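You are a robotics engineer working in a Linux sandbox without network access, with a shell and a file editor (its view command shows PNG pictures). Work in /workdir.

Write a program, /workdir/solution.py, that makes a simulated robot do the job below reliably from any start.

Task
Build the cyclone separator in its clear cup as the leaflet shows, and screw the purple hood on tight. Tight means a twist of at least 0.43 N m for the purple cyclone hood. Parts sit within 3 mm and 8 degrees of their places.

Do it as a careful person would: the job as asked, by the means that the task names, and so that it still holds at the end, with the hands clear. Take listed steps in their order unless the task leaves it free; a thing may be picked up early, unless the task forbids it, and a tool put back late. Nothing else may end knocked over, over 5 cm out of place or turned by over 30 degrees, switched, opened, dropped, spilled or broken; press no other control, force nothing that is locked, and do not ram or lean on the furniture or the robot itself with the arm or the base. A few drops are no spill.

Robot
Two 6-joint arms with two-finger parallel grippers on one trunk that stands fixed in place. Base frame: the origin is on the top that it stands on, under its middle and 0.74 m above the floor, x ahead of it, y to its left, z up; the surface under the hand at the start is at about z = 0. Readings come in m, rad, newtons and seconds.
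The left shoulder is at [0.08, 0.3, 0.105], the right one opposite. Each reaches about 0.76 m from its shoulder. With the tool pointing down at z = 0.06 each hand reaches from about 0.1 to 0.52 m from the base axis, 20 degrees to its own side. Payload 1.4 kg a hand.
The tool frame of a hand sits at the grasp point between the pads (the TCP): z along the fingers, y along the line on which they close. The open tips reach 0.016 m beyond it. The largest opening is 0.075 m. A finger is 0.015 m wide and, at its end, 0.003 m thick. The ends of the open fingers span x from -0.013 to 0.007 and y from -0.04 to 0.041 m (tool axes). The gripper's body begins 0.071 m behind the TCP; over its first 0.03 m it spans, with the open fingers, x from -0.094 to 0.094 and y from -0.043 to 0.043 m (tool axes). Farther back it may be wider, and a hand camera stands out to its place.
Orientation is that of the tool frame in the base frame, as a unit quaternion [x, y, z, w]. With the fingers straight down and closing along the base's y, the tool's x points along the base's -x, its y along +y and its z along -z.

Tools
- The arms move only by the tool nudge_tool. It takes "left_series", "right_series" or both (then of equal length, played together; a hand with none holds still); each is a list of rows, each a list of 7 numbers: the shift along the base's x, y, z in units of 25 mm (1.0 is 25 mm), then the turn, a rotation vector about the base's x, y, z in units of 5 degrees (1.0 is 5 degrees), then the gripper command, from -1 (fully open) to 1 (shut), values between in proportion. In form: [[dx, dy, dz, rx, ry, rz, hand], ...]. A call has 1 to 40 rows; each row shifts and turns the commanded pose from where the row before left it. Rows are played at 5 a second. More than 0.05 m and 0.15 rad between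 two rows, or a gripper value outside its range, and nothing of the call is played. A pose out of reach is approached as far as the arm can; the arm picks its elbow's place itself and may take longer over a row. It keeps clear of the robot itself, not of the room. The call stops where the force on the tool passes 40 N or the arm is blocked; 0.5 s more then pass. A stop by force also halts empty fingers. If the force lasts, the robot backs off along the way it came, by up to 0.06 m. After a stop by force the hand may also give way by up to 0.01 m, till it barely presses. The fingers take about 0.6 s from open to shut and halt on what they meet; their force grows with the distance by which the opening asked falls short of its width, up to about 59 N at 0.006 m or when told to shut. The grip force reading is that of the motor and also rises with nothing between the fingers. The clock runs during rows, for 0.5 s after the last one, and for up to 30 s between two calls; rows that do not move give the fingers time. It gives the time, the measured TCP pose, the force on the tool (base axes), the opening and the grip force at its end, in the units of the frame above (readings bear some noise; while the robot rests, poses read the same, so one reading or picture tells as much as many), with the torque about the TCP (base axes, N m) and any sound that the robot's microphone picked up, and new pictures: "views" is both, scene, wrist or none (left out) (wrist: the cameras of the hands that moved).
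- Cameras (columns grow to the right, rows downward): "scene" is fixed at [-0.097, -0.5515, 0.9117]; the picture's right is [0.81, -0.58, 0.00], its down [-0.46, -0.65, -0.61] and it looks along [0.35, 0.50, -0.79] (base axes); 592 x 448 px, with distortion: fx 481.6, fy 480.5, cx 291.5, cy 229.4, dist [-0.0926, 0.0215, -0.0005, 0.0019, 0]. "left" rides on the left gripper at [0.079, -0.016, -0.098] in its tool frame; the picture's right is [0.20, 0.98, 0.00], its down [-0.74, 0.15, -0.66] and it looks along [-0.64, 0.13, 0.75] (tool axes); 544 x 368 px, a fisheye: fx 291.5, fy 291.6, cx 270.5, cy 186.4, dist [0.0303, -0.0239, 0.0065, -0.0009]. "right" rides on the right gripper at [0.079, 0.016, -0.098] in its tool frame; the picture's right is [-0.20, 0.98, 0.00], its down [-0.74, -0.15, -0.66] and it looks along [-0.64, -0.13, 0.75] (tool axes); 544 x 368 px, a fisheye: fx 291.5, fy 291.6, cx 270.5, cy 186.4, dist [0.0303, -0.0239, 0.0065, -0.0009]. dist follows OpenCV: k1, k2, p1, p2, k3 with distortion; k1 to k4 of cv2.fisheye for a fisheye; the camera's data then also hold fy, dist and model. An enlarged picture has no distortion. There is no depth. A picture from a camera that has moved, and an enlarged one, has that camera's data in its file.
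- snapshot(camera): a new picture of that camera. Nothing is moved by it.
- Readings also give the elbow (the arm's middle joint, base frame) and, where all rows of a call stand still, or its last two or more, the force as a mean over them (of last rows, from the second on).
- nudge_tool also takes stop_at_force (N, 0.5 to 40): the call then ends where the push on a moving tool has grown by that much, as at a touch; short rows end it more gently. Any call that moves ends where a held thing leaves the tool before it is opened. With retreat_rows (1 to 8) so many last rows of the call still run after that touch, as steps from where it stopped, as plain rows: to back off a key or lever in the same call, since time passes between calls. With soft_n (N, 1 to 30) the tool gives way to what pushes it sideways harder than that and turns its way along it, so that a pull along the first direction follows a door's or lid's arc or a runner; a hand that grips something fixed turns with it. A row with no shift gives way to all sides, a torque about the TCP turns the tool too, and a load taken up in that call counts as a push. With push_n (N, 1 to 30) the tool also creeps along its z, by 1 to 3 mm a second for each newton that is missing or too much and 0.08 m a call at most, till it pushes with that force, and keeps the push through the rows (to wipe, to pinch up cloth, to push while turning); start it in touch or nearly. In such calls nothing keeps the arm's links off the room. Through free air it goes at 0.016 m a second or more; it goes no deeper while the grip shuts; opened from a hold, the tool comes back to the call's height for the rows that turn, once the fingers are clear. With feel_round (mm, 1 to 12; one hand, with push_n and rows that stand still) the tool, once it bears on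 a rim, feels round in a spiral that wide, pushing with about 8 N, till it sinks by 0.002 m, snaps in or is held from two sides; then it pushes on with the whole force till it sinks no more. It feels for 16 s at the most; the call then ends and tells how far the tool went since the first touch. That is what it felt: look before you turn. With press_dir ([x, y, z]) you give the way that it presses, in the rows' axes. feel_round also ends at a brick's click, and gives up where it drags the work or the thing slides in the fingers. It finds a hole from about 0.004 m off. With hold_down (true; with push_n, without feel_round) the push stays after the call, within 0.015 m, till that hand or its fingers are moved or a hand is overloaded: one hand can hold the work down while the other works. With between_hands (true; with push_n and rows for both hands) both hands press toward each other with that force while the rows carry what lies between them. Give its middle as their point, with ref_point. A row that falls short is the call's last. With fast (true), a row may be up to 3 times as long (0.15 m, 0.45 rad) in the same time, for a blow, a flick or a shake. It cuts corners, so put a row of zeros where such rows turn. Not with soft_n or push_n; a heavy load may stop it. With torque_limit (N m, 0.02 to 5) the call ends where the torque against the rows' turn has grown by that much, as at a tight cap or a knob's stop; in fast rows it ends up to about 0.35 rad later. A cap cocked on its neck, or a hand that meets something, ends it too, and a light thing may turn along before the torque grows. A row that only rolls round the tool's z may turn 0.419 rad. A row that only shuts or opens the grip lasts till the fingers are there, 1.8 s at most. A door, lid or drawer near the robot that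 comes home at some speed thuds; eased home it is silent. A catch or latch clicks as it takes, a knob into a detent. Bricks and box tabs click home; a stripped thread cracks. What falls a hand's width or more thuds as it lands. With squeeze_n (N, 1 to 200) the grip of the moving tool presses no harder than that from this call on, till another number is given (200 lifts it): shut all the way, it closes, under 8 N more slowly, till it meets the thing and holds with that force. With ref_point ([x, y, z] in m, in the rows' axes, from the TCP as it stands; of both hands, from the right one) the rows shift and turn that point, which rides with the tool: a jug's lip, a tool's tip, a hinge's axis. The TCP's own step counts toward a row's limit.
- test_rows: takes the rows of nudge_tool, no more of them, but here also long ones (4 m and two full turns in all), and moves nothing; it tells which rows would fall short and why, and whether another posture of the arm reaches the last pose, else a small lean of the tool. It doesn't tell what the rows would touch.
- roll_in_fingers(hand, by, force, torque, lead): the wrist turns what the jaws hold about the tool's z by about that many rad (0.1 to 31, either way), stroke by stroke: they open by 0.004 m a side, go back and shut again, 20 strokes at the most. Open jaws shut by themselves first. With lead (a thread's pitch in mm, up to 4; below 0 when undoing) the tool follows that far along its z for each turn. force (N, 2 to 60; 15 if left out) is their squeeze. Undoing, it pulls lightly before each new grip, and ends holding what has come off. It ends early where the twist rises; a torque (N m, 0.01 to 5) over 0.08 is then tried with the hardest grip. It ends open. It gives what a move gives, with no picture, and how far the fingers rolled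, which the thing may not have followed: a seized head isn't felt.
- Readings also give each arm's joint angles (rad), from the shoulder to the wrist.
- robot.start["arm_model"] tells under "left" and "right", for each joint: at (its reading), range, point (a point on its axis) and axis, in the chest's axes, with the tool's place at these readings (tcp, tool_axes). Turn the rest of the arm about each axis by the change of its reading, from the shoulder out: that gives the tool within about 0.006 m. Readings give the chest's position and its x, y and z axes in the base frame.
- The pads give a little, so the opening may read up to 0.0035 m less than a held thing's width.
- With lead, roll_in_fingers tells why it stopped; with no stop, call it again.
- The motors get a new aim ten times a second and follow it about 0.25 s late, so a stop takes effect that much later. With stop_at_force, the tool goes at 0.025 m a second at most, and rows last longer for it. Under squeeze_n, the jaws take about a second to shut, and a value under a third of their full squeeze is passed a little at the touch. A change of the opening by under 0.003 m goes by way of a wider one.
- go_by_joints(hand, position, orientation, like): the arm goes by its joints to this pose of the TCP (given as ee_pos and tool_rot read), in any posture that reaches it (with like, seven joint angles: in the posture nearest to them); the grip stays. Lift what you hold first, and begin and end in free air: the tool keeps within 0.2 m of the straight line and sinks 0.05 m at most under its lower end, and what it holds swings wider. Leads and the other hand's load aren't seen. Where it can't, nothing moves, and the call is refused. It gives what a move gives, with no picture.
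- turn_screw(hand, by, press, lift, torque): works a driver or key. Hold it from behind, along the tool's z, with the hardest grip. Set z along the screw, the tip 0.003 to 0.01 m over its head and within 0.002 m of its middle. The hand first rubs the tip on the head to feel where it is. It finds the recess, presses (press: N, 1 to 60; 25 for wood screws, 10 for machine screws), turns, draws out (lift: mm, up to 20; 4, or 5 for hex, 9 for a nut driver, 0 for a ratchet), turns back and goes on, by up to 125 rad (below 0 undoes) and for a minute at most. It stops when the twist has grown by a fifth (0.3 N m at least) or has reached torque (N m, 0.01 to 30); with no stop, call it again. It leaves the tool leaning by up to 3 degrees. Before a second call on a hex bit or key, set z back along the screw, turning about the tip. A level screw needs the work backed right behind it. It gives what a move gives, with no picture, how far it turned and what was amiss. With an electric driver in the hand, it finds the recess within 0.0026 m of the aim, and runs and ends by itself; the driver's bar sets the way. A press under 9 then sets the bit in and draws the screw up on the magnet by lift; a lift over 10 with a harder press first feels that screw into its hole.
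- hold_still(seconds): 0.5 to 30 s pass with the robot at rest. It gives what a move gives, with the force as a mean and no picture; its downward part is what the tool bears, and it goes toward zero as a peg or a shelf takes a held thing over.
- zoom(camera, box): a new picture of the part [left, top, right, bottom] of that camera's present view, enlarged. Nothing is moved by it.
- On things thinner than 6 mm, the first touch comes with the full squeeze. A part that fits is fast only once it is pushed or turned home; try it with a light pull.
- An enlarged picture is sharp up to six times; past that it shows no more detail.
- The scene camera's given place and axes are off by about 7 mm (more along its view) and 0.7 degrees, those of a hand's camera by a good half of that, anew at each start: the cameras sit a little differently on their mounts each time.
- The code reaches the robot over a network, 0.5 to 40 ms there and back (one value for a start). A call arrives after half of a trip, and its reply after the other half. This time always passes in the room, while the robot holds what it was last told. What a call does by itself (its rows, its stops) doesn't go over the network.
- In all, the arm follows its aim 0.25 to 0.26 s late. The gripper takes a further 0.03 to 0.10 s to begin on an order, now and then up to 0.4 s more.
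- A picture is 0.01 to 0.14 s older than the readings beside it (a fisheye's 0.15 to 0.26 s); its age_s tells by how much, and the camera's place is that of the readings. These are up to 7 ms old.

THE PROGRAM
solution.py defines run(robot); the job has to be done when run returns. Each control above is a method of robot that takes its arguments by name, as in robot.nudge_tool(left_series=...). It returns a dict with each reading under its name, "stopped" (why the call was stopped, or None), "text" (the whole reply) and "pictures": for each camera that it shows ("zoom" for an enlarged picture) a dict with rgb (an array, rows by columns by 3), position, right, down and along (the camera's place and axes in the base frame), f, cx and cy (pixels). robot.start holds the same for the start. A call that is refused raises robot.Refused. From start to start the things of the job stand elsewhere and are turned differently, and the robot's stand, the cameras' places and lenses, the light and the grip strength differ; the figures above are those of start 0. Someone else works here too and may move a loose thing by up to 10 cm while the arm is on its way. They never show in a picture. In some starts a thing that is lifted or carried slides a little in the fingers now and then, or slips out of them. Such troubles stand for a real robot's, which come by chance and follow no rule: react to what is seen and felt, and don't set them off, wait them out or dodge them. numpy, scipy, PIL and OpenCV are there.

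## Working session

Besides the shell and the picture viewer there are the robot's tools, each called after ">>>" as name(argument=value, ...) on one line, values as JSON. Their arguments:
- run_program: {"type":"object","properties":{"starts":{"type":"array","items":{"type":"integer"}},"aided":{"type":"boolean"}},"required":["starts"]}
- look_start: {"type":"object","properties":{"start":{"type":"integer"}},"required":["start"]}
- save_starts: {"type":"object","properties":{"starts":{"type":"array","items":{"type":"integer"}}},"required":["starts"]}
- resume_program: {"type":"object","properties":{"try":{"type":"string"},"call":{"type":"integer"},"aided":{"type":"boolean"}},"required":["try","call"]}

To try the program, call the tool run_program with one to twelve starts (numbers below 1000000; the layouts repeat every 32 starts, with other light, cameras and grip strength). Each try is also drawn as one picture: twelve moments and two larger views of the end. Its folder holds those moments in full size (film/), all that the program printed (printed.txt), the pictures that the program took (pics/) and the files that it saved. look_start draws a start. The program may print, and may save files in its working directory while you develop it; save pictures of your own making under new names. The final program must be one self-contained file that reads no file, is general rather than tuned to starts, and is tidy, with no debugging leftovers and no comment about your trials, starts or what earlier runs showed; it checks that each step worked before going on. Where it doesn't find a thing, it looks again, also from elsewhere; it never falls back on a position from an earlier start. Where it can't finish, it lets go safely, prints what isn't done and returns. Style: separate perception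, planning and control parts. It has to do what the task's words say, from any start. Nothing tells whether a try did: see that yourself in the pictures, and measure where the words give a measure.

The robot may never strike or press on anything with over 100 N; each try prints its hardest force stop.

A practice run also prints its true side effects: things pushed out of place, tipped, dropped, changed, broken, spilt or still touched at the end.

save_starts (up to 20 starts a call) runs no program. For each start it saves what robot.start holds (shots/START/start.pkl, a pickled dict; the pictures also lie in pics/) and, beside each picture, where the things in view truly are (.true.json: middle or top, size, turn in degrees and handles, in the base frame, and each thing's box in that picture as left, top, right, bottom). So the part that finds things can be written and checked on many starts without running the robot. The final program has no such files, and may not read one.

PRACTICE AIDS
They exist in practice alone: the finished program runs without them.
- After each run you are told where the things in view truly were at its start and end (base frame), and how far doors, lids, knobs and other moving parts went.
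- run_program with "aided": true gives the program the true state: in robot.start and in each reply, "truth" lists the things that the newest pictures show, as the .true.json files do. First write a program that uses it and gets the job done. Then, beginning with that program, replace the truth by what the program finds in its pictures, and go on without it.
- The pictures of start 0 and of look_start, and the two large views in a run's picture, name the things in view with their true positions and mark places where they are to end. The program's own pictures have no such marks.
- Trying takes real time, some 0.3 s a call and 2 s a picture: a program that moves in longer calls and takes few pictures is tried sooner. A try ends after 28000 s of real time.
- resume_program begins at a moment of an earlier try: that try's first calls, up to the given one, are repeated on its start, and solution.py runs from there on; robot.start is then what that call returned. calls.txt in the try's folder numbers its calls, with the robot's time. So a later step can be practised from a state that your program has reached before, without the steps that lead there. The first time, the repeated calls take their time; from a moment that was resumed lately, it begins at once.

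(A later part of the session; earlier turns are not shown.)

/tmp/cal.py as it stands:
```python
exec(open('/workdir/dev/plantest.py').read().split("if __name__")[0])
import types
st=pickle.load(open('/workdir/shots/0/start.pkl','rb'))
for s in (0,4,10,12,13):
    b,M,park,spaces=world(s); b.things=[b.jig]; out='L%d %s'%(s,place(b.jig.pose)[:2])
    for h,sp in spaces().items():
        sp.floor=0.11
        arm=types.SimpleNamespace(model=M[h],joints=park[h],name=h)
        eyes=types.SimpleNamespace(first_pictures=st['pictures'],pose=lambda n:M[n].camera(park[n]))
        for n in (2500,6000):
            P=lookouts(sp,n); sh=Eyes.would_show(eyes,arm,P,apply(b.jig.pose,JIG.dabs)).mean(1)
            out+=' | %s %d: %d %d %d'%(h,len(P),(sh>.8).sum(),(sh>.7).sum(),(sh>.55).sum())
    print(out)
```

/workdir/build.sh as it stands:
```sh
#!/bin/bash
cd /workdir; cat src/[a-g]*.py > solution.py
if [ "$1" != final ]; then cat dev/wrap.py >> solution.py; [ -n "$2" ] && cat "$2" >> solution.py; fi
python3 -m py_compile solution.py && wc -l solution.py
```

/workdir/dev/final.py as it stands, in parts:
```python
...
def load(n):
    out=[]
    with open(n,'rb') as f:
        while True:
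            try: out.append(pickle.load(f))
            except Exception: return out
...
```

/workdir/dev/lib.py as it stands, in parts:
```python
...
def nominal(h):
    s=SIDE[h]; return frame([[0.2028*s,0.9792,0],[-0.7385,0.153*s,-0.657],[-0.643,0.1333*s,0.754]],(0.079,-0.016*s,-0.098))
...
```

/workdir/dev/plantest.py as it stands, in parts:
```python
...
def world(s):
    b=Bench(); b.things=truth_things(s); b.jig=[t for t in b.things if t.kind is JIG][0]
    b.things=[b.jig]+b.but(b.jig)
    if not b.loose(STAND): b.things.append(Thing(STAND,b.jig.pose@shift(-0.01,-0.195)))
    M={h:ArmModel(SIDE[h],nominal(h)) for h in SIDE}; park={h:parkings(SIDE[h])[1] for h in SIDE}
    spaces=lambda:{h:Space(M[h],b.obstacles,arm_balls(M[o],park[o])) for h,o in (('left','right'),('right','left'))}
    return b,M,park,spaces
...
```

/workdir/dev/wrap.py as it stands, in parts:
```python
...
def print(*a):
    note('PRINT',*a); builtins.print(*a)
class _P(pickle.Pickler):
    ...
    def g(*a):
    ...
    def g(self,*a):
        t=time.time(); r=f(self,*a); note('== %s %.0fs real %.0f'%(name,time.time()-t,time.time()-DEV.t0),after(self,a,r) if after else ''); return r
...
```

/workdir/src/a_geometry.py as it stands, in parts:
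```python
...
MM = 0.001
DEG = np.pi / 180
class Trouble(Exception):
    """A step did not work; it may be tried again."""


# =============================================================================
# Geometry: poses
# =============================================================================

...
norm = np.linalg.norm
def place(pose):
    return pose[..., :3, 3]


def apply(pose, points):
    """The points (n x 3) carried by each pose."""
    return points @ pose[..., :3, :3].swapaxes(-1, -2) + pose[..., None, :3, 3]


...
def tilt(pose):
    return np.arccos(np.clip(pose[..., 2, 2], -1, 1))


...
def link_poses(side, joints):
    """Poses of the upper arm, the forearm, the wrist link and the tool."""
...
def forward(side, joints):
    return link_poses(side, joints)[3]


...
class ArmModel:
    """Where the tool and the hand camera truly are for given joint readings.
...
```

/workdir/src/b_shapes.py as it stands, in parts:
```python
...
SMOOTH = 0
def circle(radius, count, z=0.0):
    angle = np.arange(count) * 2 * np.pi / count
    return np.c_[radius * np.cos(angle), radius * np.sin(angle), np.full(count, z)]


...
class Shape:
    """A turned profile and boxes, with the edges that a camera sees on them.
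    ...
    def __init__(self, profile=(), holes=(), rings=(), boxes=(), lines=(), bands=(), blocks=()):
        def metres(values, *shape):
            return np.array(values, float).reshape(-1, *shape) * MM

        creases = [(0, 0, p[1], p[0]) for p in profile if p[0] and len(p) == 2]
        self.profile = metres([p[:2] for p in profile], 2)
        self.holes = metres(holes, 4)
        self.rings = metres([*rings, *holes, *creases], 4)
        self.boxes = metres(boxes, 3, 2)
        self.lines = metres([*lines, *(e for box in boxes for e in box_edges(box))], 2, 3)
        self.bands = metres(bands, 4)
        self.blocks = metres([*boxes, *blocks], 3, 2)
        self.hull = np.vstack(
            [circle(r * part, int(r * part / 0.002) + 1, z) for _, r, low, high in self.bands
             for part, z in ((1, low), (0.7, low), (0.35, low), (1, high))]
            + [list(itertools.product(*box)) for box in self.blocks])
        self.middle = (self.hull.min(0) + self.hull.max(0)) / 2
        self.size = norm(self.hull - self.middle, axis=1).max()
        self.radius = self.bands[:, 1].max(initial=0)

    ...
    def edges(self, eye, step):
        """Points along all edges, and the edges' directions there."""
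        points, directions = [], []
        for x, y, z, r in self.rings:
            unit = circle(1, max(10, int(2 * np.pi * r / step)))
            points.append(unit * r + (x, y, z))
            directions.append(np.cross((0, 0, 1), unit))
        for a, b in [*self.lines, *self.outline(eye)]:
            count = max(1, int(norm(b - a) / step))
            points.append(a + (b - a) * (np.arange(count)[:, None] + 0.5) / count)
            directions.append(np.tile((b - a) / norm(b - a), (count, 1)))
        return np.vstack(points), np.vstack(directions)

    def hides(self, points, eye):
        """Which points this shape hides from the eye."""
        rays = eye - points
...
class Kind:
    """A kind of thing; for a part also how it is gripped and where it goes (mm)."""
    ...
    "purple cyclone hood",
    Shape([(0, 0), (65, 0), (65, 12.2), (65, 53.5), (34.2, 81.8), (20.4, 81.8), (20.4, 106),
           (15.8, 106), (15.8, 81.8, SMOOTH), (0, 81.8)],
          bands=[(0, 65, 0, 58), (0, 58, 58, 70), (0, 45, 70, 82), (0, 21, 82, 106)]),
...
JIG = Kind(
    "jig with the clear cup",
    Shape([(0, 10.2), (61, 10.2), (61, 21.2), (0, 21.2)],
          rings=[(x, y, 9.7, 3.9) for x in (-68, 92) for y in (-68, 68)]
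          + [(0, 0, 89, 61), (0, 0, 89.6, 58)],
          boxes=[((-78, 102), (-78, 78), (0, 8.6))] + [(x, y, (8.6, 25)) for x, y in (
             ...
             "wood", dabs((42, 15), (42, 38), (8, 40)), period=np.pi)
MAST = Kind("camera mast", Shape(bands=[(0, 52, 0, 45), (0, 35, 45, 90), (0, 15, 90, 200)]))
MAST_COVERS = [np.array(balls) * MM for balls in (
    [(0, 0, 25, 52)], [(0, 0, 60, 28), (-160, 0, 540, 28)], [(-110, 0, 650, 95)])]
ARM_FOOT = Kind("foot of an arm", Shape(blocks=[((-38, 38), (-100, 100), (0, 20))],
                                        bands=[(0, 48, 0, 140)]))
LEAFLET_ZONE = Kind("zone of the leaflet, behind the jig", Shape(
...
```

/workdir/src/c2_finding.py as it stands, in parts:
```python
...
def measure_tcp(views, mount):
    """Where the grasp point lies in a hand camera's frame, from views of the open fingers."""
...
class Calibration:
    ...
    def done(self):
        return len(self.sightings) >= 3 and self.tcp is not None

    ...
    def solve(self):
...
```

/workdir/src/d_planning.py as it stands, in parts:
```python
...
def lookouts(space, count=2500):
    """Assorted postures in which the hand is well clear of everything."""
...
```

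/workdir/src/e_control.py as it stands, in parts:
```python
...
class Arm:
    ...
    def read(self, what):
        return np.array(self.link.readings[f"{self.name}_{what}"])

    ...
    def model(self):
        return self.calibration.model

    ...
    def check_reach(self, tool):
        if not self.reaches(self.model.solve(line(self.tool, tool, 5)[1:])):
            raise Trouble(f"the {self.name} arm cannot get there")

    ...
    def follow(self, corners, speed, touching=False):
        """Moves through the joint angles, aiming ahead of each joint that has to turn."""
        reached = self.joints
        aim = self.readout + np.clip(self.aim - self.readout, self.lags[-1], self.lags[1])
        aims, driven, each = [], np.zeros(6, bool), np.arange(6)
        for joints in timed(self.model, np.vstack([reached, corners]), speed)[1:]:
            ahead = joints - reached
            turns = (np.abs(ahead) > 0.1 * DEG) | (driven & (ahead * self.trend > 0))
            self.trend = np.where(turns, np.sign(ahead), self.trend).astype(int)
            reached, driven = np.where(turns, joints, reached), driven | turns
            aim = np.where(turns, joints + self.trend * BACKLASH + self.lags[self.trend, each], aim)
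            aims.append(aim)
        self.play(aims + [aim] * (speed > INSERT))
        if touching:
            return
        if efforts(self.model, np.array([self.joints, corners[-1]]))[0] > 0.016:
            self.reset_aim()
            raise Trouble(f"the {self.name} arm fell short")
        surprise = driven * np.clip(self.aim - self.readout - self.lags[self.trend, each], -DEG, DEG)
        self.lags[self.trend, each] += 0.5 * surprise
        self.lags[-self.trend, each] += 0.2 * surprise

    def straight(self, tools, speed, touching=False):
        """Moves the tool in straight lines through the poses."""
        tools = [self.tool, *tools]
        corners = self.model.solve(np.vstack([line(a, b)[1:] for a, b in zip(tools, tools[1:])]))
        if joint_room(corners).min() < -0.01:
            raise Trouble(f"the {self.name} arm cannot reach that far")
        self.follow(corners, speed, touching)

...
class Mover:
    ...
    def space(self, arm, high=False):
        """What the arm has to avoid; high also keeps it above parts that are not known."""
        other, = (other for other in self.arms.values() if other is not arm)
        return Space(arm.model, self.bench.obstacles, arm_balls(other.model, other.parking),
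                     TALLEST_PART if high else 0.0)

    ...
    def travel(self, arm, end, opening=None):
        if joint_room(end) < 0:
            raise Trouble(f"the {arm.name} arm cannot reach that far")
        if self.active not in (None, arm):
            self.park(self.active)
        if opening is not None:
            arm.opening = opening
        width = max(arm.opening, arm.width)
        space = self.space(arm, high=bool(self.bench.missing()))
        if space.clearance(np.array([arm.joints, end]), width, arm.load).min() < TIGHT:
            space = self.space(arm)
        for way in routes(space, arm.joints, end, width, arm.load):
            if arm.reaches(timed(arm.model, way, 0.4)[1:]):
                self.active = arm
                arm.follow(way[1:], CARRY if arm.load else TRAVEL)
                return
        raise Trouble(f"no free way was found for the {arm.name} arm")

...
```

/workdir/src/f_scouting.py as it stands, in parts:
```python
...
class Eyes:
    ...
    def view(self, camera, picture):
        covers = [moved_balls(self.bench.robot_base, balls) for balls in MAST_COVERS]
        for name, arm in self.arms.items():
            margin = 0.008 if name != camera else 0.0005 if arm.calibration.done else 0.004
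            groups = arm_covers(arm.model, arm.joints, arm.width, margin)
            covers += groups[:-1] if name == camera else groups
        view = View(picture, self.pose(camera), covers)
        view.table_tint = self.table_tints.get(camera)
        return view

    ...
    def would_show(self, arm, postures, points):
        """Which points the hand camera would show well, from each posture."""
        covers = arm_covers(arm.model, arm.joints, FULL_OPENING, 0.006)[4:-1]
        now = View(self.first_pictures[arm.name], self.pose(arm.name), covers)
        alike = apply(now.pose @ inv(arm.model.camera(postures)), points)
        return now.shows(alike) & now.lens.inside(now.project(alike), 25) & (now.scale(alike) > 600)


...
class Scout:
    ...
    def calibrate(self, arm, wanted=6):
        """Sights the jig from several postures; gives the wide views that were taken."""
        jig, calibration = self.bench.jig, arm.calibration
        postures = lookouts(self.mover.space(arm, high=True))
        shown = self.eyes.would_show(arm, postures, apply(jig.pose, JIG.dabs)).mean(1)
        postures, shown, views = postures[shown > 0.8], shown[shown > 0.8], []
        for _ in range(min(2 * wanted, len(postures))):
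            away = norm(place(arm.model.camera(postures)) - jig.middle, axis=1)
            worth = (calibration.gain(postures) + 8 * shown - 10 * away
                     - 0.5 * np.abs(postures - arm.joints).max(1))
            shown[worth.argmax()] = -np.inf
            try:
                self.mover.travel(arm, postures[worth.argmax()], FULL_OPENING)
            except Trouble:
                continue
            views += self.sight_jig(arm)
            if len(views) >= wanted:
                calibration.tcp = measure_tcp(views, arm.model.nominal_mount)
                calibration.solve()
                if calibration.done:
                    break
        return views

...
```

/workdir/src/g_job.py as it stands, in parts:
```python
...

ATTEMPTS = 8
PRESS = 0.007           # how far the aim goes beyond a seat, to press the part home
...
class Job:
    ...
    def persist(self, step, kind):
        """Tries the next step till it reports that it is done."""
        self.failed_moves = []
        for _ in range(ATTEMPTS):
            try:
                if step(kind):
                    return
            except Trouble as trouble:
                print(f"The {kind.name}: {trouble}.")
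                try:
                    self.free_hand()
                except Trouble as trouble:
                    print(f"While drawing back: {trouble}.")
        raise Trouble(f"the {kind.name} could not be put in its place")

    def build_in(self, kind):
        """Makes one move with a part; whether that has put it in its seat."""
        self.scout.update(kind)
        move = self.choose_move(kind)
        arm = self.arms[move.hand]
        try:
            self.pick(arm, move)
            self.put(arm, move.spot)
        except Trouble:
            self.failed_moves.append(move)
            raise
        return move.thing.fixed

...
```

View /tmp/m.png

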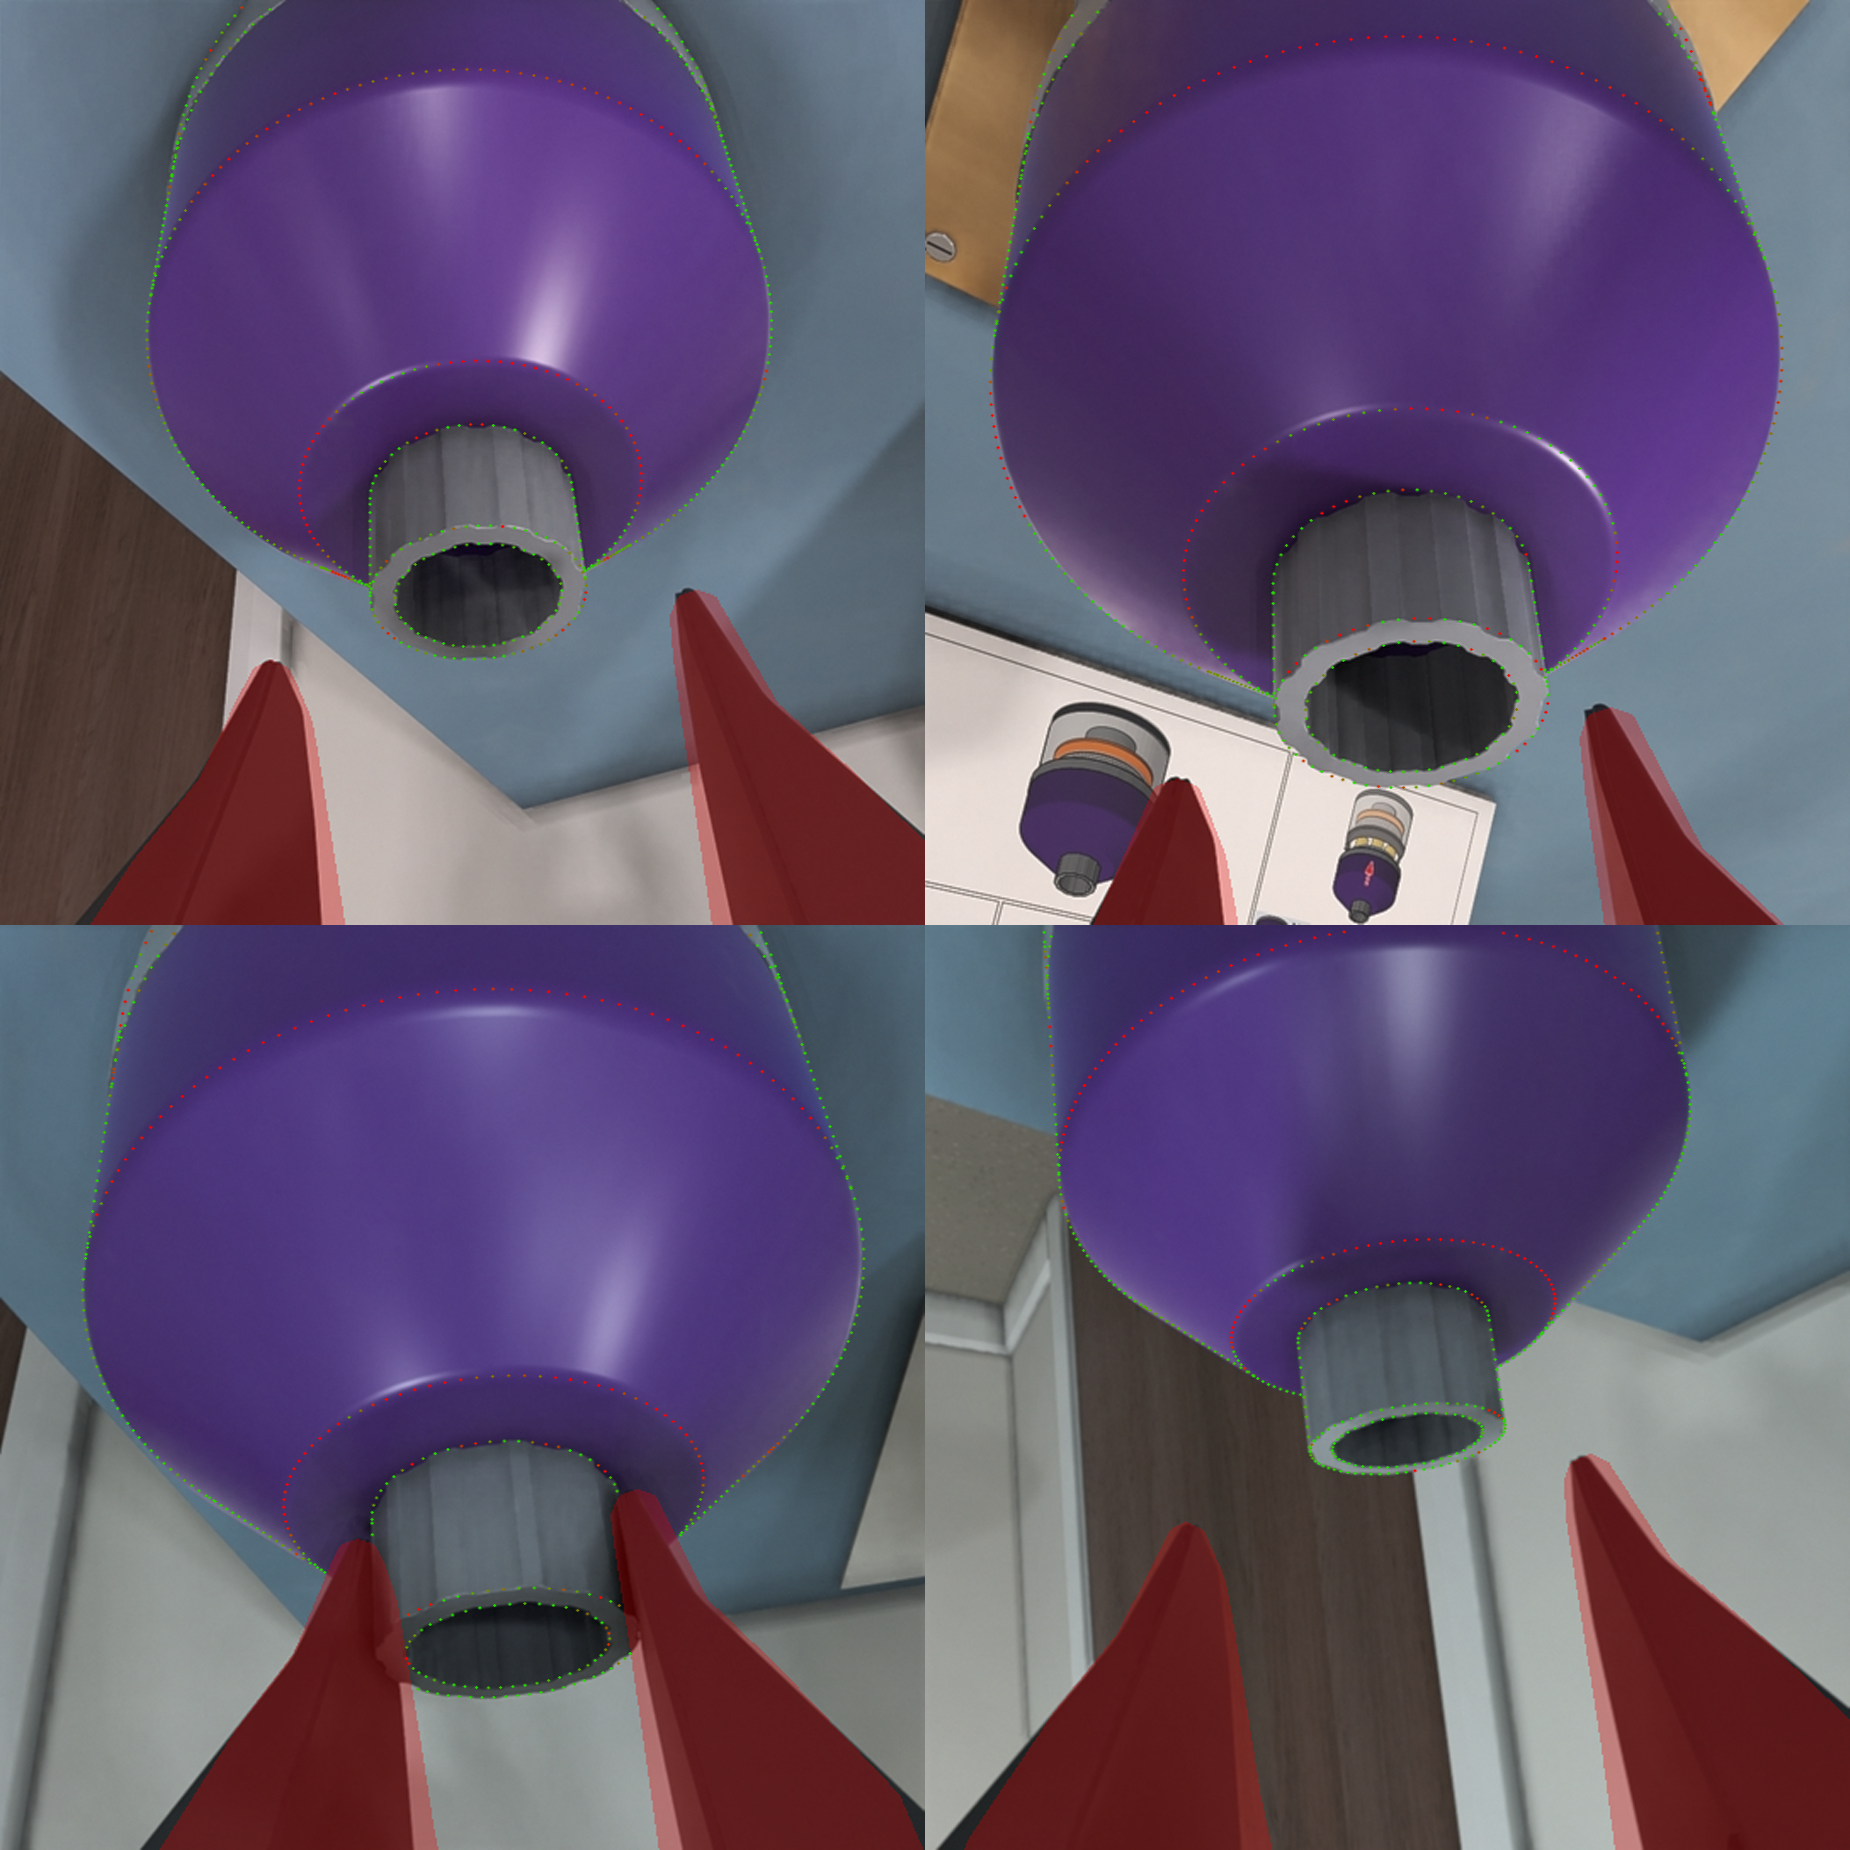

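```bash
cd /workdir; cat dev/remeasure.py; python3 dev/remeasure.py 26.34 26.39 > /tmp/before.txt; python3 - <<'E'
import re
p='src/b_shapes.py'; s=open(p).read()
s=s.replace('''        self.rings = metres([*rings, *holes, *creases], 4)
''','''        self.rings = metres([*rings, *holes, *creases], 4)
        self.bends = [self.profile[i - 1:i + 2] for i in range(1, len(profile) - 1)
                      if len(profile[i]) == 3]
''')
s=s.replace('''            directions.append(np.cross((0, 0, 1), unit))
''','''            directions.append(np.cross((0, 0, 1), unit))
        for bend in self.bends:
            (r, z), (dr, dz) = bend[1], np.diff(bend, axis=0).T
            unit = circle(1, max(10, int(2 * np.pi * r / step)))
            facing = np.outer(unit @ eye - r, dz) - (eye[2] - z) * dr
            unit = unit[facing.prod(1) < 0]
            points.append(unit * r + (0, 0, z))
            directions.append(np.cross((0, 0, 1), unit))
''')
s=s.replace('''    Shape([(0, 0), (65, 0), (65, 12.2), (65, 53.5), (34.2, 81.8), (20.4, 81.8), (20.4, 106),
           (15.8, 106), (15.8, 81.8, SMOOTH), (0, 81.8)],''','''    Shape([(0, 0), (65, 0), (65, 12.2), (65, 51, SMOOTH), (63, 55.3, SMOOTH), (34.2, 81.8, SMOOTH),
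           (20.4, 81.8), (20.4, 106), (15.8, 106), (15.8, 81.8, SMOOTH), (0, 81.8)],''')
open(p,'w').write(s)
E
python3 dev/remeasure.py 26.34 26.39 > /tmp/after.txt; cat /tmp/before.txt /tmp/after.txt
```

```text
"""re-runs logged measure_* calls with the current source; prints per kind/call statistics"""
exec(open('/workdir/dev/lib.py').read())
from collections import defaultdict
S=defaultdict(list)
for rn in sys.argv[1:]:
  R=Run(rn)
  for e in R.log:
    if e['name'] in('measure_loose','measure_held','measure_seated'):
        name,a,r=R.call(e['n']); f=globals()[name](*a); v=a[0][-1] if isinstance(a[0],list) else a[0]
        c=[t for t in R.truth(v.num) if t.kind is a[1].kind]
        if not c or (r.support<0.2 and f.support<0.2): continue
        t=min(c,key=lambda t:norm(t.middle-a[1].middle))
        S[name[8:],a[1].kind.name.split()[-1]].append((r.support,f.support,norm(a[1].at(r.pose).middle-t.middle)*1000,norm(a[1].at(f.pose).middle-t.middle)*1000))
        if f.support<r.support-0.05 or f.support<0.5: print(rn,e['n'],name,a[1].kind.name,'%.2f->%.2f'%(r.support,f.support))
for k in sorted(S):
    v=np.array(S[k]); print('%-7s %-10s n%-3d sup %.2f->%.2f min %.2f->%.2f  err med %.1f->%.1f'%(*k,len(v),*v[:,:2].mean(0),*v[:,:2].min(0),*np.median(v[:,2:],0)))
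held    cartridge  n4   sup 0.69->0.69 min 0.66->0.66  err med 1.9->1.9
held    cone       n24  sup 0.66->0.66 min 0.59->0.59  err med 1.7->1.7
held    deck       n4   sup 0.74->0.74 min 0.71->0.71  err med 2.6->2.6
held    disc       n4   sup 0.69->0.69 min 0.67->0.67  err med 2.8->2.8
held    hood       n4   sup 0.56->0.56 min 0.55->0.55  err med 2.2->2.2
held    shroud     n5   sup 0.73->0.73 min 0.71->0.71  err med 3.5->3.5
held    skirt      n4   sup 0.81->0.81 min 0.81->0.81  err med 1.8->1.8
held    tube       n4   sup 0.77->0.77 min 0.73->0.74  err med 1.5->1.5
loose   cartridge  n2   sup 0.71->0.72 min 0.70->0.70  err med 3.1->3.1
loose   cone       n14  sup 0.67->0.70 min 0.46->0.63  err med 2.4->2.1
loose   deck       n2   sup 0.80->0.80 min 0.79->0.79  err med 3.2->3.2
loose   disc       n2   sup 0.75->0.75 min 0.74->0.74  err med 1.8->1.8
loose   hood       n2   sup 0.60->0.60 min 0.59->0.59  err med 2.1->2.0
loose   shroud     n3   sup 0.69->0.69 min 0.65->0.66  err med 1.5->1.5
loose   skirt      n2   sup 0.68->0.80 min 0.56->0.79  err med 2.2->2.1
loose   tube       n2   sup 0.73->0.74 min 0.72->0.72  err med 1.4->1.1
seated  cartridge  n2   sup 0.72->0.72 min 0.71->0.72  err med 0.7->0.7
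seated  cone       n12  sup 0.76->0.76 min 0.68->0.68  err med 1.9->1.9
seated  deck       n2   sup 0.78->0.78 min 0.76->0.76  err med 1.3->1.3
seated  disc       n2   sup 0.70->0.70 min 0.70->0.70  err med 1.7->1.7
seated  hood       n2   sup 0.54->0.54 min 0.53->0.53  err med 1.0->0.9
seated  shroud     n2   sup 0.69->0.69 min 0.67->0.67  err med 1.6->1.6
seated  skirt      n2   sup 0.79->0.79 min 0.76->0.76  err med 0.9->0.9
seated  tube       n2   sup 0.82->0.82 min 0.82->0.82  err med 1.4->1.4
26.34 235 measure_held yellow cyclone cone 0.84->0.79
held    cartridge  n4   sup 0.69->0.69 min 0.66->0.66  err med 1.9->1.9
held    cone       n24  sup 0.66->0.66 min 0.59->0.59  err med 1.7->1.8
held    deck       n4   sup 0.74->0.74 min 0.71->0.71  err med 2.6->2.6
held    disc       n4   sup 0.69->0.69 min 0.67->0.67  err med 2.8->2.8
held    hood       n4   sup 0.56->0.68 min 0.55->0.65  err med 2.2->2.4
held    shroud     n5   sup 0.73->0.73 min 0.71->0.71  err med 3.5->3.5
held    skirt      n4   sup 0.81->0.81 min 0.81->0.81  err med 1.8->1.8
held    tube       n4   sup 0.77->0.77 min 0.73->0.74  err med 1.5->1.5
loose   cartridge  n2   sup 0.71->0.72 min 0.70->0.71  err med 3.1->3.1
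loose   cone       n14  sup 0.67->0.70 min 0.46->0.63  err med 2.4->2.1
loose   deck       n2   sup 0.80->0.80 min 0.79->0.79  err med 3.2->3.2
loose   disc       n2   sup 0.75->0.75 min 0.74->0.74  err med 1.8->1.8
loose   hood       n2   sup 0.60->0.68 min 0.59->0.66  err med 2.1->2.1
loose   shroud     n3   sup 0.69->0.69 min 0.65->0.66  err med 1.5->1.5
loose   skirt      n2   sup 0.68->0.80 min 0.56->0.79  err med 2.2->2.1
loose   tube       n2   sup 0.73->0.73 min 0.72->0.71  err med 1.4->1.1
seated  cartridge  n2   sup 0.72->0.72 min 0.71->0.72  err med 0.7->0.7
seated  cone       n12  sup 0.76->0.76 min 0.68->0.68  err med 1.9->1.8
seated  deck       n2   sup 0.78->0.78 min 0.76->0.76  err med 1.3->1.3
seated  disc       n2   sup 0.70->0.70 min 0.70->0.70  err med 1.7->1.7
seated  hood       n2   sup 0.54->0.67 min 0.53->0.66  err med 1.0->1.4
seated  shroud     n2   sup 0.69->0.69 min 0.67->0.67  err med 1.6->1.6
seated  skirt      n2   sup 0.79->0.79 min 0.76->0.76  err med 0.9->0.9
seated  tube       n2   sup 0.82->0.80 min 0.82->0.78  err med 1.4->1.5
```

```bash
cd /workdir; python3 - <<'E'
def sub(p,a,b):
    s=open(p).read(); assert s.count(a)==1,(p,a,s.count(a)); open(p,'w').write(s.replace(a,b))
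sub('src/f_scouting.py','''        postures = lookouts(self.mover.space(arm, high=True))
        shown = self.eyes.would_show(arm, postures, apply(jig.pose, JIG.dabs)).mean(1)
        postures, shown, views = postures[shown > 0.8], shown[shown > 0.8], []''','''        postures = lookouts(self.mover.space(arm, high=True), 6000)
        shown = self.eyes.would_show(arm, postures, apply(jig.pose, JIG.dabs)).mean(1)
        postures, shown, views = postures[shown > 0.65], shown[shown > 0.65], []''')
sub('src/f_scouting.py','''            if len(views) >= wanted:
                calibration.tcp = measure_tcp(views, arm.model.nominal_mount)
                calibration.solve()
                if calibration.done:
                    break
        return views''','''            if len(views) == wanted:
                break
        if calibration.done:
            calibration.tcp = measure_tcp(views, arm.model.nominal_mount)
            calibration.solve()
        return views''')
sub('src/f_scouting.py','''            margin = 0.008 if name != camera else 0.0005 if arm.calibration.done else 0.004''','''            margin = 0.008 if name != camera else 0.004 if arm.calibration.tcp is None else 0.0005''')
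sub('src/c2_finding.py','''len(self.sightings) >= 3 and self.tcp is not None''','''len(self.sightings) >= 3''')
sub('src/b_shapes.py','''MAST = Kind("camera mast", Shape(bands=[(0, 52, 0, 45), (0, 35, 45, 90), (0, 15, 90, 200)]))''','''MAST = Kind("camera mast, and the room that the hands must leave it",
            Shape(bands=[(0, 62, 0, 90), (0, 20, 90, 200)]))''')
sub('src/b_shapes.py','''ARM_FOOT = Kind("foot of an arm", Shape(blocks=[((-38, 38), (-100, 100), (0, 20))],
                                        bands=[(0, 48, 0, 140)]))''','''ARM_FOOT = Kind("foot of an arm, and the room that the hands must leave it", Shape(
    blocks=[((-38, 38), (-100, 100), (0, 20))], bands=[(0, 85, 0, 125), (0, 48, 125, 140)]))''')
sub('src/e_control.py','[0] > 0.016:','[0] > 0.024:')
E
python3 /tmp/cal.py; (python3 dev/plantest.py 0 1 2 3 4 5 6 7 > /tmp/p1.txt &  python3 dev/plantest.py 8 9 10 11 12 13 14 15 > /tmp/p2.txt; wait); cat /tmp/p1.txt /tmp/p2.txt
```

```text
L0 [0.292 0.065] | left 673: 19 35 47 | left 1636: 49 83 112 | right 656: 17 29 56 | right 1579: 45 82 131
L4 [ 0.292 -0.035] | left 665: 20 41 64 | left 1619: 51 100 147 | right 662: 21 41 50 | right 1608: 41 86 112
L10 [ 0.292 -0.335] | left 596: 5 8 14 | left 1450: 10 18 30 | right 664: 7 15 23 | right 1613: 16 36 57
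L12 [ 0.292 -0.235] | left 626: 11 24 28 | left 1523: 27 50 65 | right 664: 6 12 23 | right 1613: 10 32 54
L13 [ 0.292 -0.335] | left 596: 5 8 14 | left 1450: 10 18 30 | right 664: 7 15 23 | right 1613: 16 36 57
L0  [292.  65.] r18 l1 r1 l1 l7 r12 screw left 21 7s
L1  [292.  65.] l1 r2 l0 r1 l7 r8 screw left 21 7s
L2  [292. -85.] r1 l1 l2 r1 r9 cone:NONE screw right 21 6s
L3  [ 292. -135.] r0 l1 r0 r2 l7 r7 screw right 17 7s
L4  [292. -35.] r5 r0 l0 r7 l7 cone:NONE screw right 21 7s
L5  [292. -35.] r1 l2 r0 l1 l7 r7 screw right 21 7s
L6  [ 292. -135.] r0 r1 r0 l2 r7 l8 cart:r10 screw right 17 7s
L7  [292.  65.] l1 r1 r0 l2 r7 l7 screw left 21 7s
L8  [292.  15.] l0 r1 r2 l1 l7 r7 cart:r3 screw left 21 7s
L9  [242. -85.] skir:l12 r0 r0 r6 r1 l7 cone:missing cart:l6 screw left 21 7s
L10 [ 292. -335.] r0 r1 r1 r7 r9 r10 screw right 17 4s
L11 [292. -35.] r0 l1 r0 r1 l7 r7 screw right 21 7s
L12 [ 292. -235.] r1 r1 r1 r8 r10 r10 screw right 17 5s
L13 [ 292. -335.] r0 r1 r0 r9 r10 r23 screw right 17 6s
L14 [292.  65.] l0 r1 l1 l1 r7 l11 screw left 21 7s
L15 [292. -85.] r0 l2 r0 r1 r8 r10 cart:NONE screw right 21 7s
```

```bash
cd /workdir; cat dev/truthlib.py; python3 - <<'E'
exec(open('/workdir/dev/plantest.py').read().split("if __name__")[0])
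for s in (2,4,15):
    b,M,park,spaces=world(s)
    print(s,[(t.kind.name.split()[-1][:4],(t.middle*1000).round().astype(int).tolist(),round(tilt(t.pose)/DEG)) for t in b.things])
E
```

```text
KIND={k.name.split()[-1]:k for k in BUILD_ORDER+[STAND]}; KIND['cup']=JIG
def from_truth(ts):
    out=[]
    for t in ts:
        n=t['name'].split()[-1]
        if n not in KIND: continue
        k=KIND[n]; x,y,z=t['centre']; yaw=t['yaw']*DEG
        if k is JIG: T=shift(x-0.016,y)
        elif k is STAND: T=shift(x,y)@rz(yaw+np.pi/2)
        elif t['tilt']>60: T=shift(x,y,0.0095)@rz(yaw)@ry(77*DEG)@shift(z=-0.027)
        else: T=shift(x,y,t['foot_top_z'][0])@rz(yaw)
        out.append(Thing(k,T,k is JIG))
    return out
def truth_things(s):
    import glob,json
    seen={}
    for f in glob.glob(f'/workdir/shots/{s}/pics/*.true.json'):
        for t in json.load(open(f))['things']: seen[(t['name'],*t['centre'])]=t
    ts=list(seen.values())
    if not any('cup' in t['name'] for t in ts):
        c=[t for t in ts if 'cover' in t['name']][0]; ts.append(dict(name='cup',centre=[c['centre'][0]-0.118,c['centre'][1]-0.555,0],yaw=0))
    return from_truth(ts)
2 [('cup', [304, -85, 44], 0), ('tube', [133, 27, 34], 0), ('skir', [240, 99, 14], 0), ('shro', [427, 89, 25], 0), ('deck', [522, 261, 10], 0), ('cone', [285, -187, 27], 0), ('cone', [459, -16, 27], 0), ('cone', [475, -87, 27], 0), ('cone', [165, -130, 27], 0), ('cone', [202, -200, 27], 0), ('cone', [134, -248, 27], 0), ('disc', [419, -262, 18], 0), ('cart', [251, -460, 15], 0), ('hood', [438, -408, 53], 0), ('stan', [282, -280, 20], 0)]
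4 [('cup', [304, -35, 44], 0), ('tube', [144, 154, 34], 0), ('skir', [248, 291, 14], 0), ('shro', [429, 132, 25], 0), ('deck', [427, 344, 10], 0), ('cone', [199, 71, 27], 0), ('cone', [167, -100, 9], 77), ('cone', [327, 98, 27], 0), ('cone', [441, -126, 27], 0), ('cone', [188, -324, 27], 0), ('cone', [190, -60, 27], 0), ('disc', [422, -210, 18], 0), ('cart', [374, -348, 15], 0), ('hood', [537, -373, 53], 0), ('stan', [216, -201, 20], 0)]
15 [('cup', [304, -85, 44], 0), ('tube', [153, -15, 34], 0), ('skir', [257, 131, 14], 0), ('shro', [436, 132, 25], 0), ('deck', [486, 289, 10], 0), ('cone', [177, -91, 27], 0), ('cone', [186, -353, 27], 0), ('cone', [216, -478, 27], 0), ('cone', [376, -186, 27], 0), ('cone', [122, -101, 27], 0), ('cone', [313, -481, 27], 0), ('disc', [463, -134, 18], 0), ('cart', [159, -244, 15], 0), ('hood', [436, -299, 53], 0), ('stan', [282, -280, 20], 0)]
```

```bash
cd /workdir; grep -h "choose_move\|test_rows\|PRINT" runs/026_start34/notes.txt | cut -c1-170; grep -h -A1 "choose_move" runs/026_start34/notes.txt | grep " at " | cut -c1-100; grep -h "measure_loose" runs/026_start34/notes.txt | sed 's/.*true/true/'|tr '\n' ' '; python3 - <<'E'
exec(open('/workdir/dev/lib.py').read())
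good,bad,F,G=pickle.load(open('/tmp/body.pkl','rb')); M=ArmModel(-1.0,nominal('right'))
def f(items):
    T=forward(-1.0,np.array([i[0] for i in items])); d=place(T)-M.foot; r=norm(d[:,:2],axis=1); u=d/norm(d[:,:2],axis=1)[:,None]; u[:,2]=0
    lean=np.degrees(np.arcsin((T[:,:3,2]*u).sum(1))); xr=(T[:,:3,0]*u).sum(1); return r*1000,d[:,2]*1000,lean,xr
r,z,l,xr=f(good); m=(z<70)&(r<135); i=np.argsort(r[m])[:25]
print(np.c_[r[m],z[m],l[m],xr[m]][i].round(1).tolist())
E
```

```text
  73.4 == choose_move 0s real 138 GREY DUST TUBE right cost 0.0 pitch 20 final True[78 5 113 40 91 6][43 -0 115 44 90 1]
  82.1 PRINT The grey dust tube: it is no longer where it was seen.
  86.3 == choose_move 0s real 153 GREY DUST TUBE right cost 0.2 pitch 20 final True[82 21 91 46 83 -19][43 -0 115 44 90 1]
 111.4 == choose_move 0s real 197 ORANGE DUST SKIRT right cost 0.4 pitch 20 final True[66 28 89 41 87 -5][43 -0 115 44 90 1]
 137.5 == choose_move 0s real 248 MESH SHROUD left cost 0.6 pitch 20 final True[24 21 95 46 97 20][53 26 75 61 97 19]
 155.9 PRINT The mesh shroud: the left arm was stopped: stopped in row 8 (left hand): the held thing left the tool; the commanded pose is now the measured one.
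 159.7 == choose_move 0s real 279 MESH SHROUD left cost 0.6 pitch 20 final True[31 19 99 44 84 -16][65 28 72 61 85 -12]
 187.5 == choose_move 0s real 329 WHITE CONE DECK left cost 0.9 pitch 20 final True[5 37 79 45 88 -7][58 31 66 63 88 -4]
 212.9 == choose_move 2s real 376 YELLOW CYCLONE CONE right cost 0.4 pitch 20 final True[62 -26 139 46 96 19][43 6 97 55 94 15]
 254.8 == choose_move 1s real 441 YELLOW CYCLONE CONE right cost 0.6 pitch 20 final True[27 34 75 50 84 -14][46 -8 111 56 96 18]
 283.4 == choose_move 1s real 491 YELLOW CYCLONE CONE left cost 1.9 pitch 25 final True[75 46 55 57 101 25][56 34 61 61 87 -6]
 321.5 == choose_move 1s real 550 YELLOW CYCLONE CONE right cost 1.6 pitch 15 final True[36 47 52 65 84 -21][47 11 90 69 77 -55]
 360.4 == choose_move 0s real 625 YELLOW CYCLONE CONE right cost 8.7 pitch 30 final True[16 -10 129 50 62 -69][30 -7 111 58 64 -54]
 386.3 == choose_move 0s real 682 YELLOW CYCLONE CONE right cost 8.8 pitch -5 final True[18 -30 143 71 88 35][61 6 99 74 95 -87]
 392.8   test_rows: right hand would fall short: row 3, 4 (row 3: the arm would meet the robot's body; short by 0.011 m and 0.0 rad; no clear posture reaches the last pos
 392.8 PRINT The yellow cyclone cone: the right arm cannot get there.
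 396.5 == choose_move 0s real 697 YELLOW CYCLONE CONE left cost 9.8 pitch 55 final True[76 31 95 2 65 -20][72 2 116 15 122 25]
 435.0 == choose_move 0s real 774 BLUE VORTEX DISC right cost 0.1 pitch 20 final True[7 12 112 35 94 11][42 -1 99 60 84 -14]
 471.7 == choose_move 0s real 853 SMALL PLEATED CARTRIDGE right cost 0.1 pitch 20 final True[-40 -12 137 33 93 7][43 -1 98 61 90 1]
 501.6 == choose_move 0s real 923 PURPLE CYCLONE HOOD right cost 0.2 pitch 20 final True[-16 16 92 51 90 2][44 1 89 69 95 16]
  82.1    r v0.20 at [141 -4 106] err [1.8 -1.1 -0.5 -0.2 -0.1 -0.1] F [-1 -2 -1] Mz 0.04 w 69.0
  89.0    r v0.20 at [132 78 109] err [0.6 -0.0 1.9 0.4 -0.3 0.1] F [-1 -2 -0] Mz -0.01 w 69.1
 114.8    r v0.20 at [247 71 79] err [1.1 1.8 3.5 0.5 -0.2 -0.4] F [-1 -2 -1] Mz 0.00 w 74.6
 142.3    r v0.20 at [248 -481 277] err [-1.8 0.8 1.3 -0.7 0.1 0.2] F [0 0 -2] Mz 0.01 w 64.2
 162.5    l v0.20 at [389 101 99] err [1.8 1.5 3.1 -0.4 -0.4 0.5] F [1 -1 1] Mz 0.01 w 26.8
 192.3    l v0.20 at [515 258 64] err [0.8 1.3 -2.6 0.2 -0.0 -0.1] F [-2 1 1] Mz -0.01 w 38.1
 223.1    l v0.20 at [-95 638 284] err [1.3 1.7 0.6 0.3 0.3 0.2] F [1 -1 -3] Mz -0.02 w 25.5
 259.1    r v0.20 at [474 -109 101] err [0.2 1.5 1.6 0.0 0.2 0.1] F [-0 1 1] Mz -0.06 w 46.8
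 288.6    r v0.20 at [251 -479 275] err [0.4 2.5 -0.6 0.0 -0.1 0.0] F [-0 0 -1] Mz -0.05 w 33.0
 330.6    l v0.20 at [-96 638 287] err [0.3 1.3 4.1 0.4 -0.0 -0.0] F [-1 1 1] Mz -0.01 w 33.6
 364.0    r v0.20 at [299 -224 93] err [0.2 1.2 -3.3 -0.9 0.4 -0.1] F [0 -0 1] Mz 0.01 w 46.3
 392.8    r v0.20 at [150 -257 101] err [1.1 0.4 -1.0 1.0 -0.1 -0.2] F [-0 -1 0] Mz -0.02 w 46.3
 399.8    r v0.20 at [252 -479 277] err [1.6 3.3 1.4 0.0 -0.2 -0.0] F [-1 0 -1] Mz 0.04 w 57.7
 443.6    l v0.20 at [-94 642 283] err [1.7 4.9 -0.7 -0.3 -0.4 0.1] F [1 -1 -1] Mz 0.01 w 33.8
 477.2    r v0.20 at [253 -455 70] err [2.4 1.1 0.1 -0.2 -0.5 0.2] F [1 0 0] Mz 0.03 w 75.2
 505.9    r v0.20 at [432 -410 144] err [0.5 1.6 1.1 -0.3 -0.2 0.0] F [-2 1 -1] Mz -0.01 w 63.6
true[116 104 34] true[115 107 34] true[240 99 14] true[427 89 25] true[427 130 25] true[522 261 10] true[165 -130 27] true[475 -88 27] true[203 -200 27] true[459 -15 27] true[285 -187 27] true[134 -247 27] true[134 -247 27] true[419 -262 18] true[251 -460 15] true[438 -408 53] [[66.3, 33.0, -22.1, -0.7], [68.2, 23.3, -20.0, -0.7], [71.4, 34.0, -21.9, -0.7], [73.1, 24.4, -19.9, -0.7], [76.5, 35.1, -21.5, -0.8], [78.0, 25.6, -19.6, -0.7], [81.7, 36.3, -21.0, -0.8], [83.1, 27.0, -19.2, -0.8], [87.0, 37.6, -20.4, -0.8], [88.1, 54.0, -11.7, -0.9], [88.1, 28.5, -18.7, -0.8], [92.2, 39.0, -19.7, -0.8], [93.1, 56.1, -11.0, -0.9], [93.2, 30.1, -18.2, -0.8], [96.2, 45.7, 2.8, -0.8], [97.5, 40.6, -18.9, -0.8], [98.2, 58.3, -10.3, -0.9], [98.4, 31.7, -17.5, -0.8], [100.1, 49.0, 3.3, -0.9], [102.8, 42.2, -18.1, -0.9], [103.2, 60.6, -9.5, -0.9], [103.4, 64.2, -30.0, -0.8], [103.5, 33.5, -16.8, -0.8], [103.7, 64.0, 23.1, -0.8], [104.0, 52.2, 3.7, -0.9]]
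```

```bash
cd /workdir; cat > /tmp/body3.py <<'E'
exec(open('/workdir/dev/lib.py').read())
good,bad,F,G=pickle.load(open('/tmp/body.pkl','rb')); M=ArmModel(-1.0,nominal('right'))
from scipy.optimize import minimize
Qb=np.array([b[0] for b in bad]); Qg=np.array([g[0] for g in good])
print(len(Qb),len(Qg))
Lb=link_poses(-1.0,Qb); Lg=link_poses(-1.0,Qg)
def seg(p,a,b):
    ab=b-a; t=np.clip(((p-a)*ab).sum(-1)/(ab*ab).sum(-1),0,1); return norm(p-a-t[...,None]*ab,axis=-1)
def clear(L,p,parts=False):
    H=p[:16].reshape(4,4); P=apply(L[3],H[:,:3]); foot=M.foot
    d=[seg(P,foot+(0,0,-.05),foot+(0,0,p[16]))-p[17], seg(P,np.r_[p[18],0,-.05],np.r_[p[18],0,p[19]])-p[20],
       seg(P,place(L[0])[:,None],place(L[1])[:,None])-0.04, seg(P,np.r_[p[21],0,0],np.r_[p[21]-0.1,0,0.4])-p[22]]
    d=np.array(d)-H[:,3]
    return d if parts else d.min((0,2))
p0=np.array([-10,0,-20,40, -44,0,-70,50, -44,0,-140,45, 80,16,-105,40, 100,70, 0,50,60, 0,30.])*MM
def loss(x):
    p=x*MM; b=clear(Lb,p); g=clear(Lg,p)
    return np.log1p(np.logaddexp(0,b/0.002)).sum()+np.log1p(np.logaddexp(0,-g/0.002)).sum()*0.5
r=minimize(loss,p0/MM,method='L-BFGS-B',options=dict(maxiter=60,eps=1e-3)); p=r.x*MM
print(r.x[:16].reshape(4,4).round(),r.x[16:].round(),r.fun)
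print('bad',np.percentile(clear(Lb,p)*1000,[10,50,75,90,97,100]).round(),'good',np.percentile(clear(Lg,p)*1000,[0,.3,1,3]).round())
d=clear(Lb,p,True).transpose(1,0,2).reshape(len(Qb),-1); print(np.bincount(d.argmin(1),minlength=16).reshape(4,4))
E
time timeout 550 python3 /tmp/body3.py
```

```text
351 21414
[[ -12.   31.  -37.   36.]
 [ -34.  -33.  -65.   52.]
 [ -77.   44.  -74.   26.]
 [  83.   20. -120.   18.]] [107.  57.  -5.  82.  34.  18.  15.] 357.7475150477266
bad [-8. -1.  3. 13. 23. 70.] good [-13.  -3.   1.   7.]
[[13 16  0 21]
 [55  8  4  5]
 [24 31  0 57]
 [17 22 47 31]]
real	0m51.244s
user	0m52.857s
sys	0m4.047s
```

```bash
cd /workdir; cat > /tmp/sub.py <<'E'
def sub(p,a,b):
    p='/workdir/src/'+p if '/' not in p else p
    s=open(p).read(); assert s.count(a)==1,(p,a,s.count(a)); open(p,'w').write(s.replace(a,b))
E
cp /tmp/sub.py dev/sub.py; python3 - <<'E'
exec(open('dev/sub.py').read())
sub('b_shapes.py','''MAST = Kind("camera mast, and the room that the hands must leave it",
            Shape(bands=[(0, 62, 0, 90), (0, 20, 90, 200)]))''','''MAST = Kind("camera mast", Shape(bands=[(0, 52, 0, 45), (0, 35, 45, 90), (0, 15, 90, 200)]))''')
sub('b_shapes.py','''ARM_FOOT = Kind("foot of an arm, and the room that the hands must leave it", Shape(
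    blocks=[((-38, 38), (-100, 100), (0, 20))], bands=[(0, 85, 0, 125), (0, 48, 125, 140)]))''','''ARM_FOOT = Kind("foot of an arm", Shape(blocks=[((-38, 38), (-100, 100), (0, 20))],
                                        bands=[(0, 48, 0, 140)]))''')
sub('a_geometry.py','''    """A step did not work; it may be tried again."""
''','''    """A step did not work; it may be tried again."""


class OutOfReach(Trouble):
    """The arm cannot take a posture, so the step has to be tried in another way."""
''')
sub('e_control.py','raise Trouble(f"the {self.name} arm cannot get there")','raise OutOfReach(f"the {self.name} arm cannot get there")')
sub('e_control.py','raise Trouble(f"the {self.name} arm cannot reach that far")','raise OutOfReach(f"the {self.name} arm cannot reach that far")')
sub('e_control.py','raise Trouble(f"the {arm.name} arm cannot reach that far")','raise OutOfReach(f"the {arm.name} arm cannot reach that far")')
sub('e_control.py','raise Trouble(f"no free way','raise OutOfReach(f"no free way')
sub('g_job.py','''        except Trouble:
            self.failed_moves.append(move)
            raise''','''        except Trouble as trouble:
            self.failed_moves += [move] * (2 if isinstance(trouble, OutOfReach) else 1)
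            raise''')
sub('g_job.py','ATTEMPTS = 8','ATTEMPTS = 12')
E
./build.sh dev; python3 dev/plantest.py 2 15
```

```text
2386 solution.py
L2  [292. -85.] r1 l2 r1 r1 r9 r11 screw right 21 7s
L15 [292. -85.] r1 r1 l2 r0 l7 r7 cart:l5 screw right 21 7s
```

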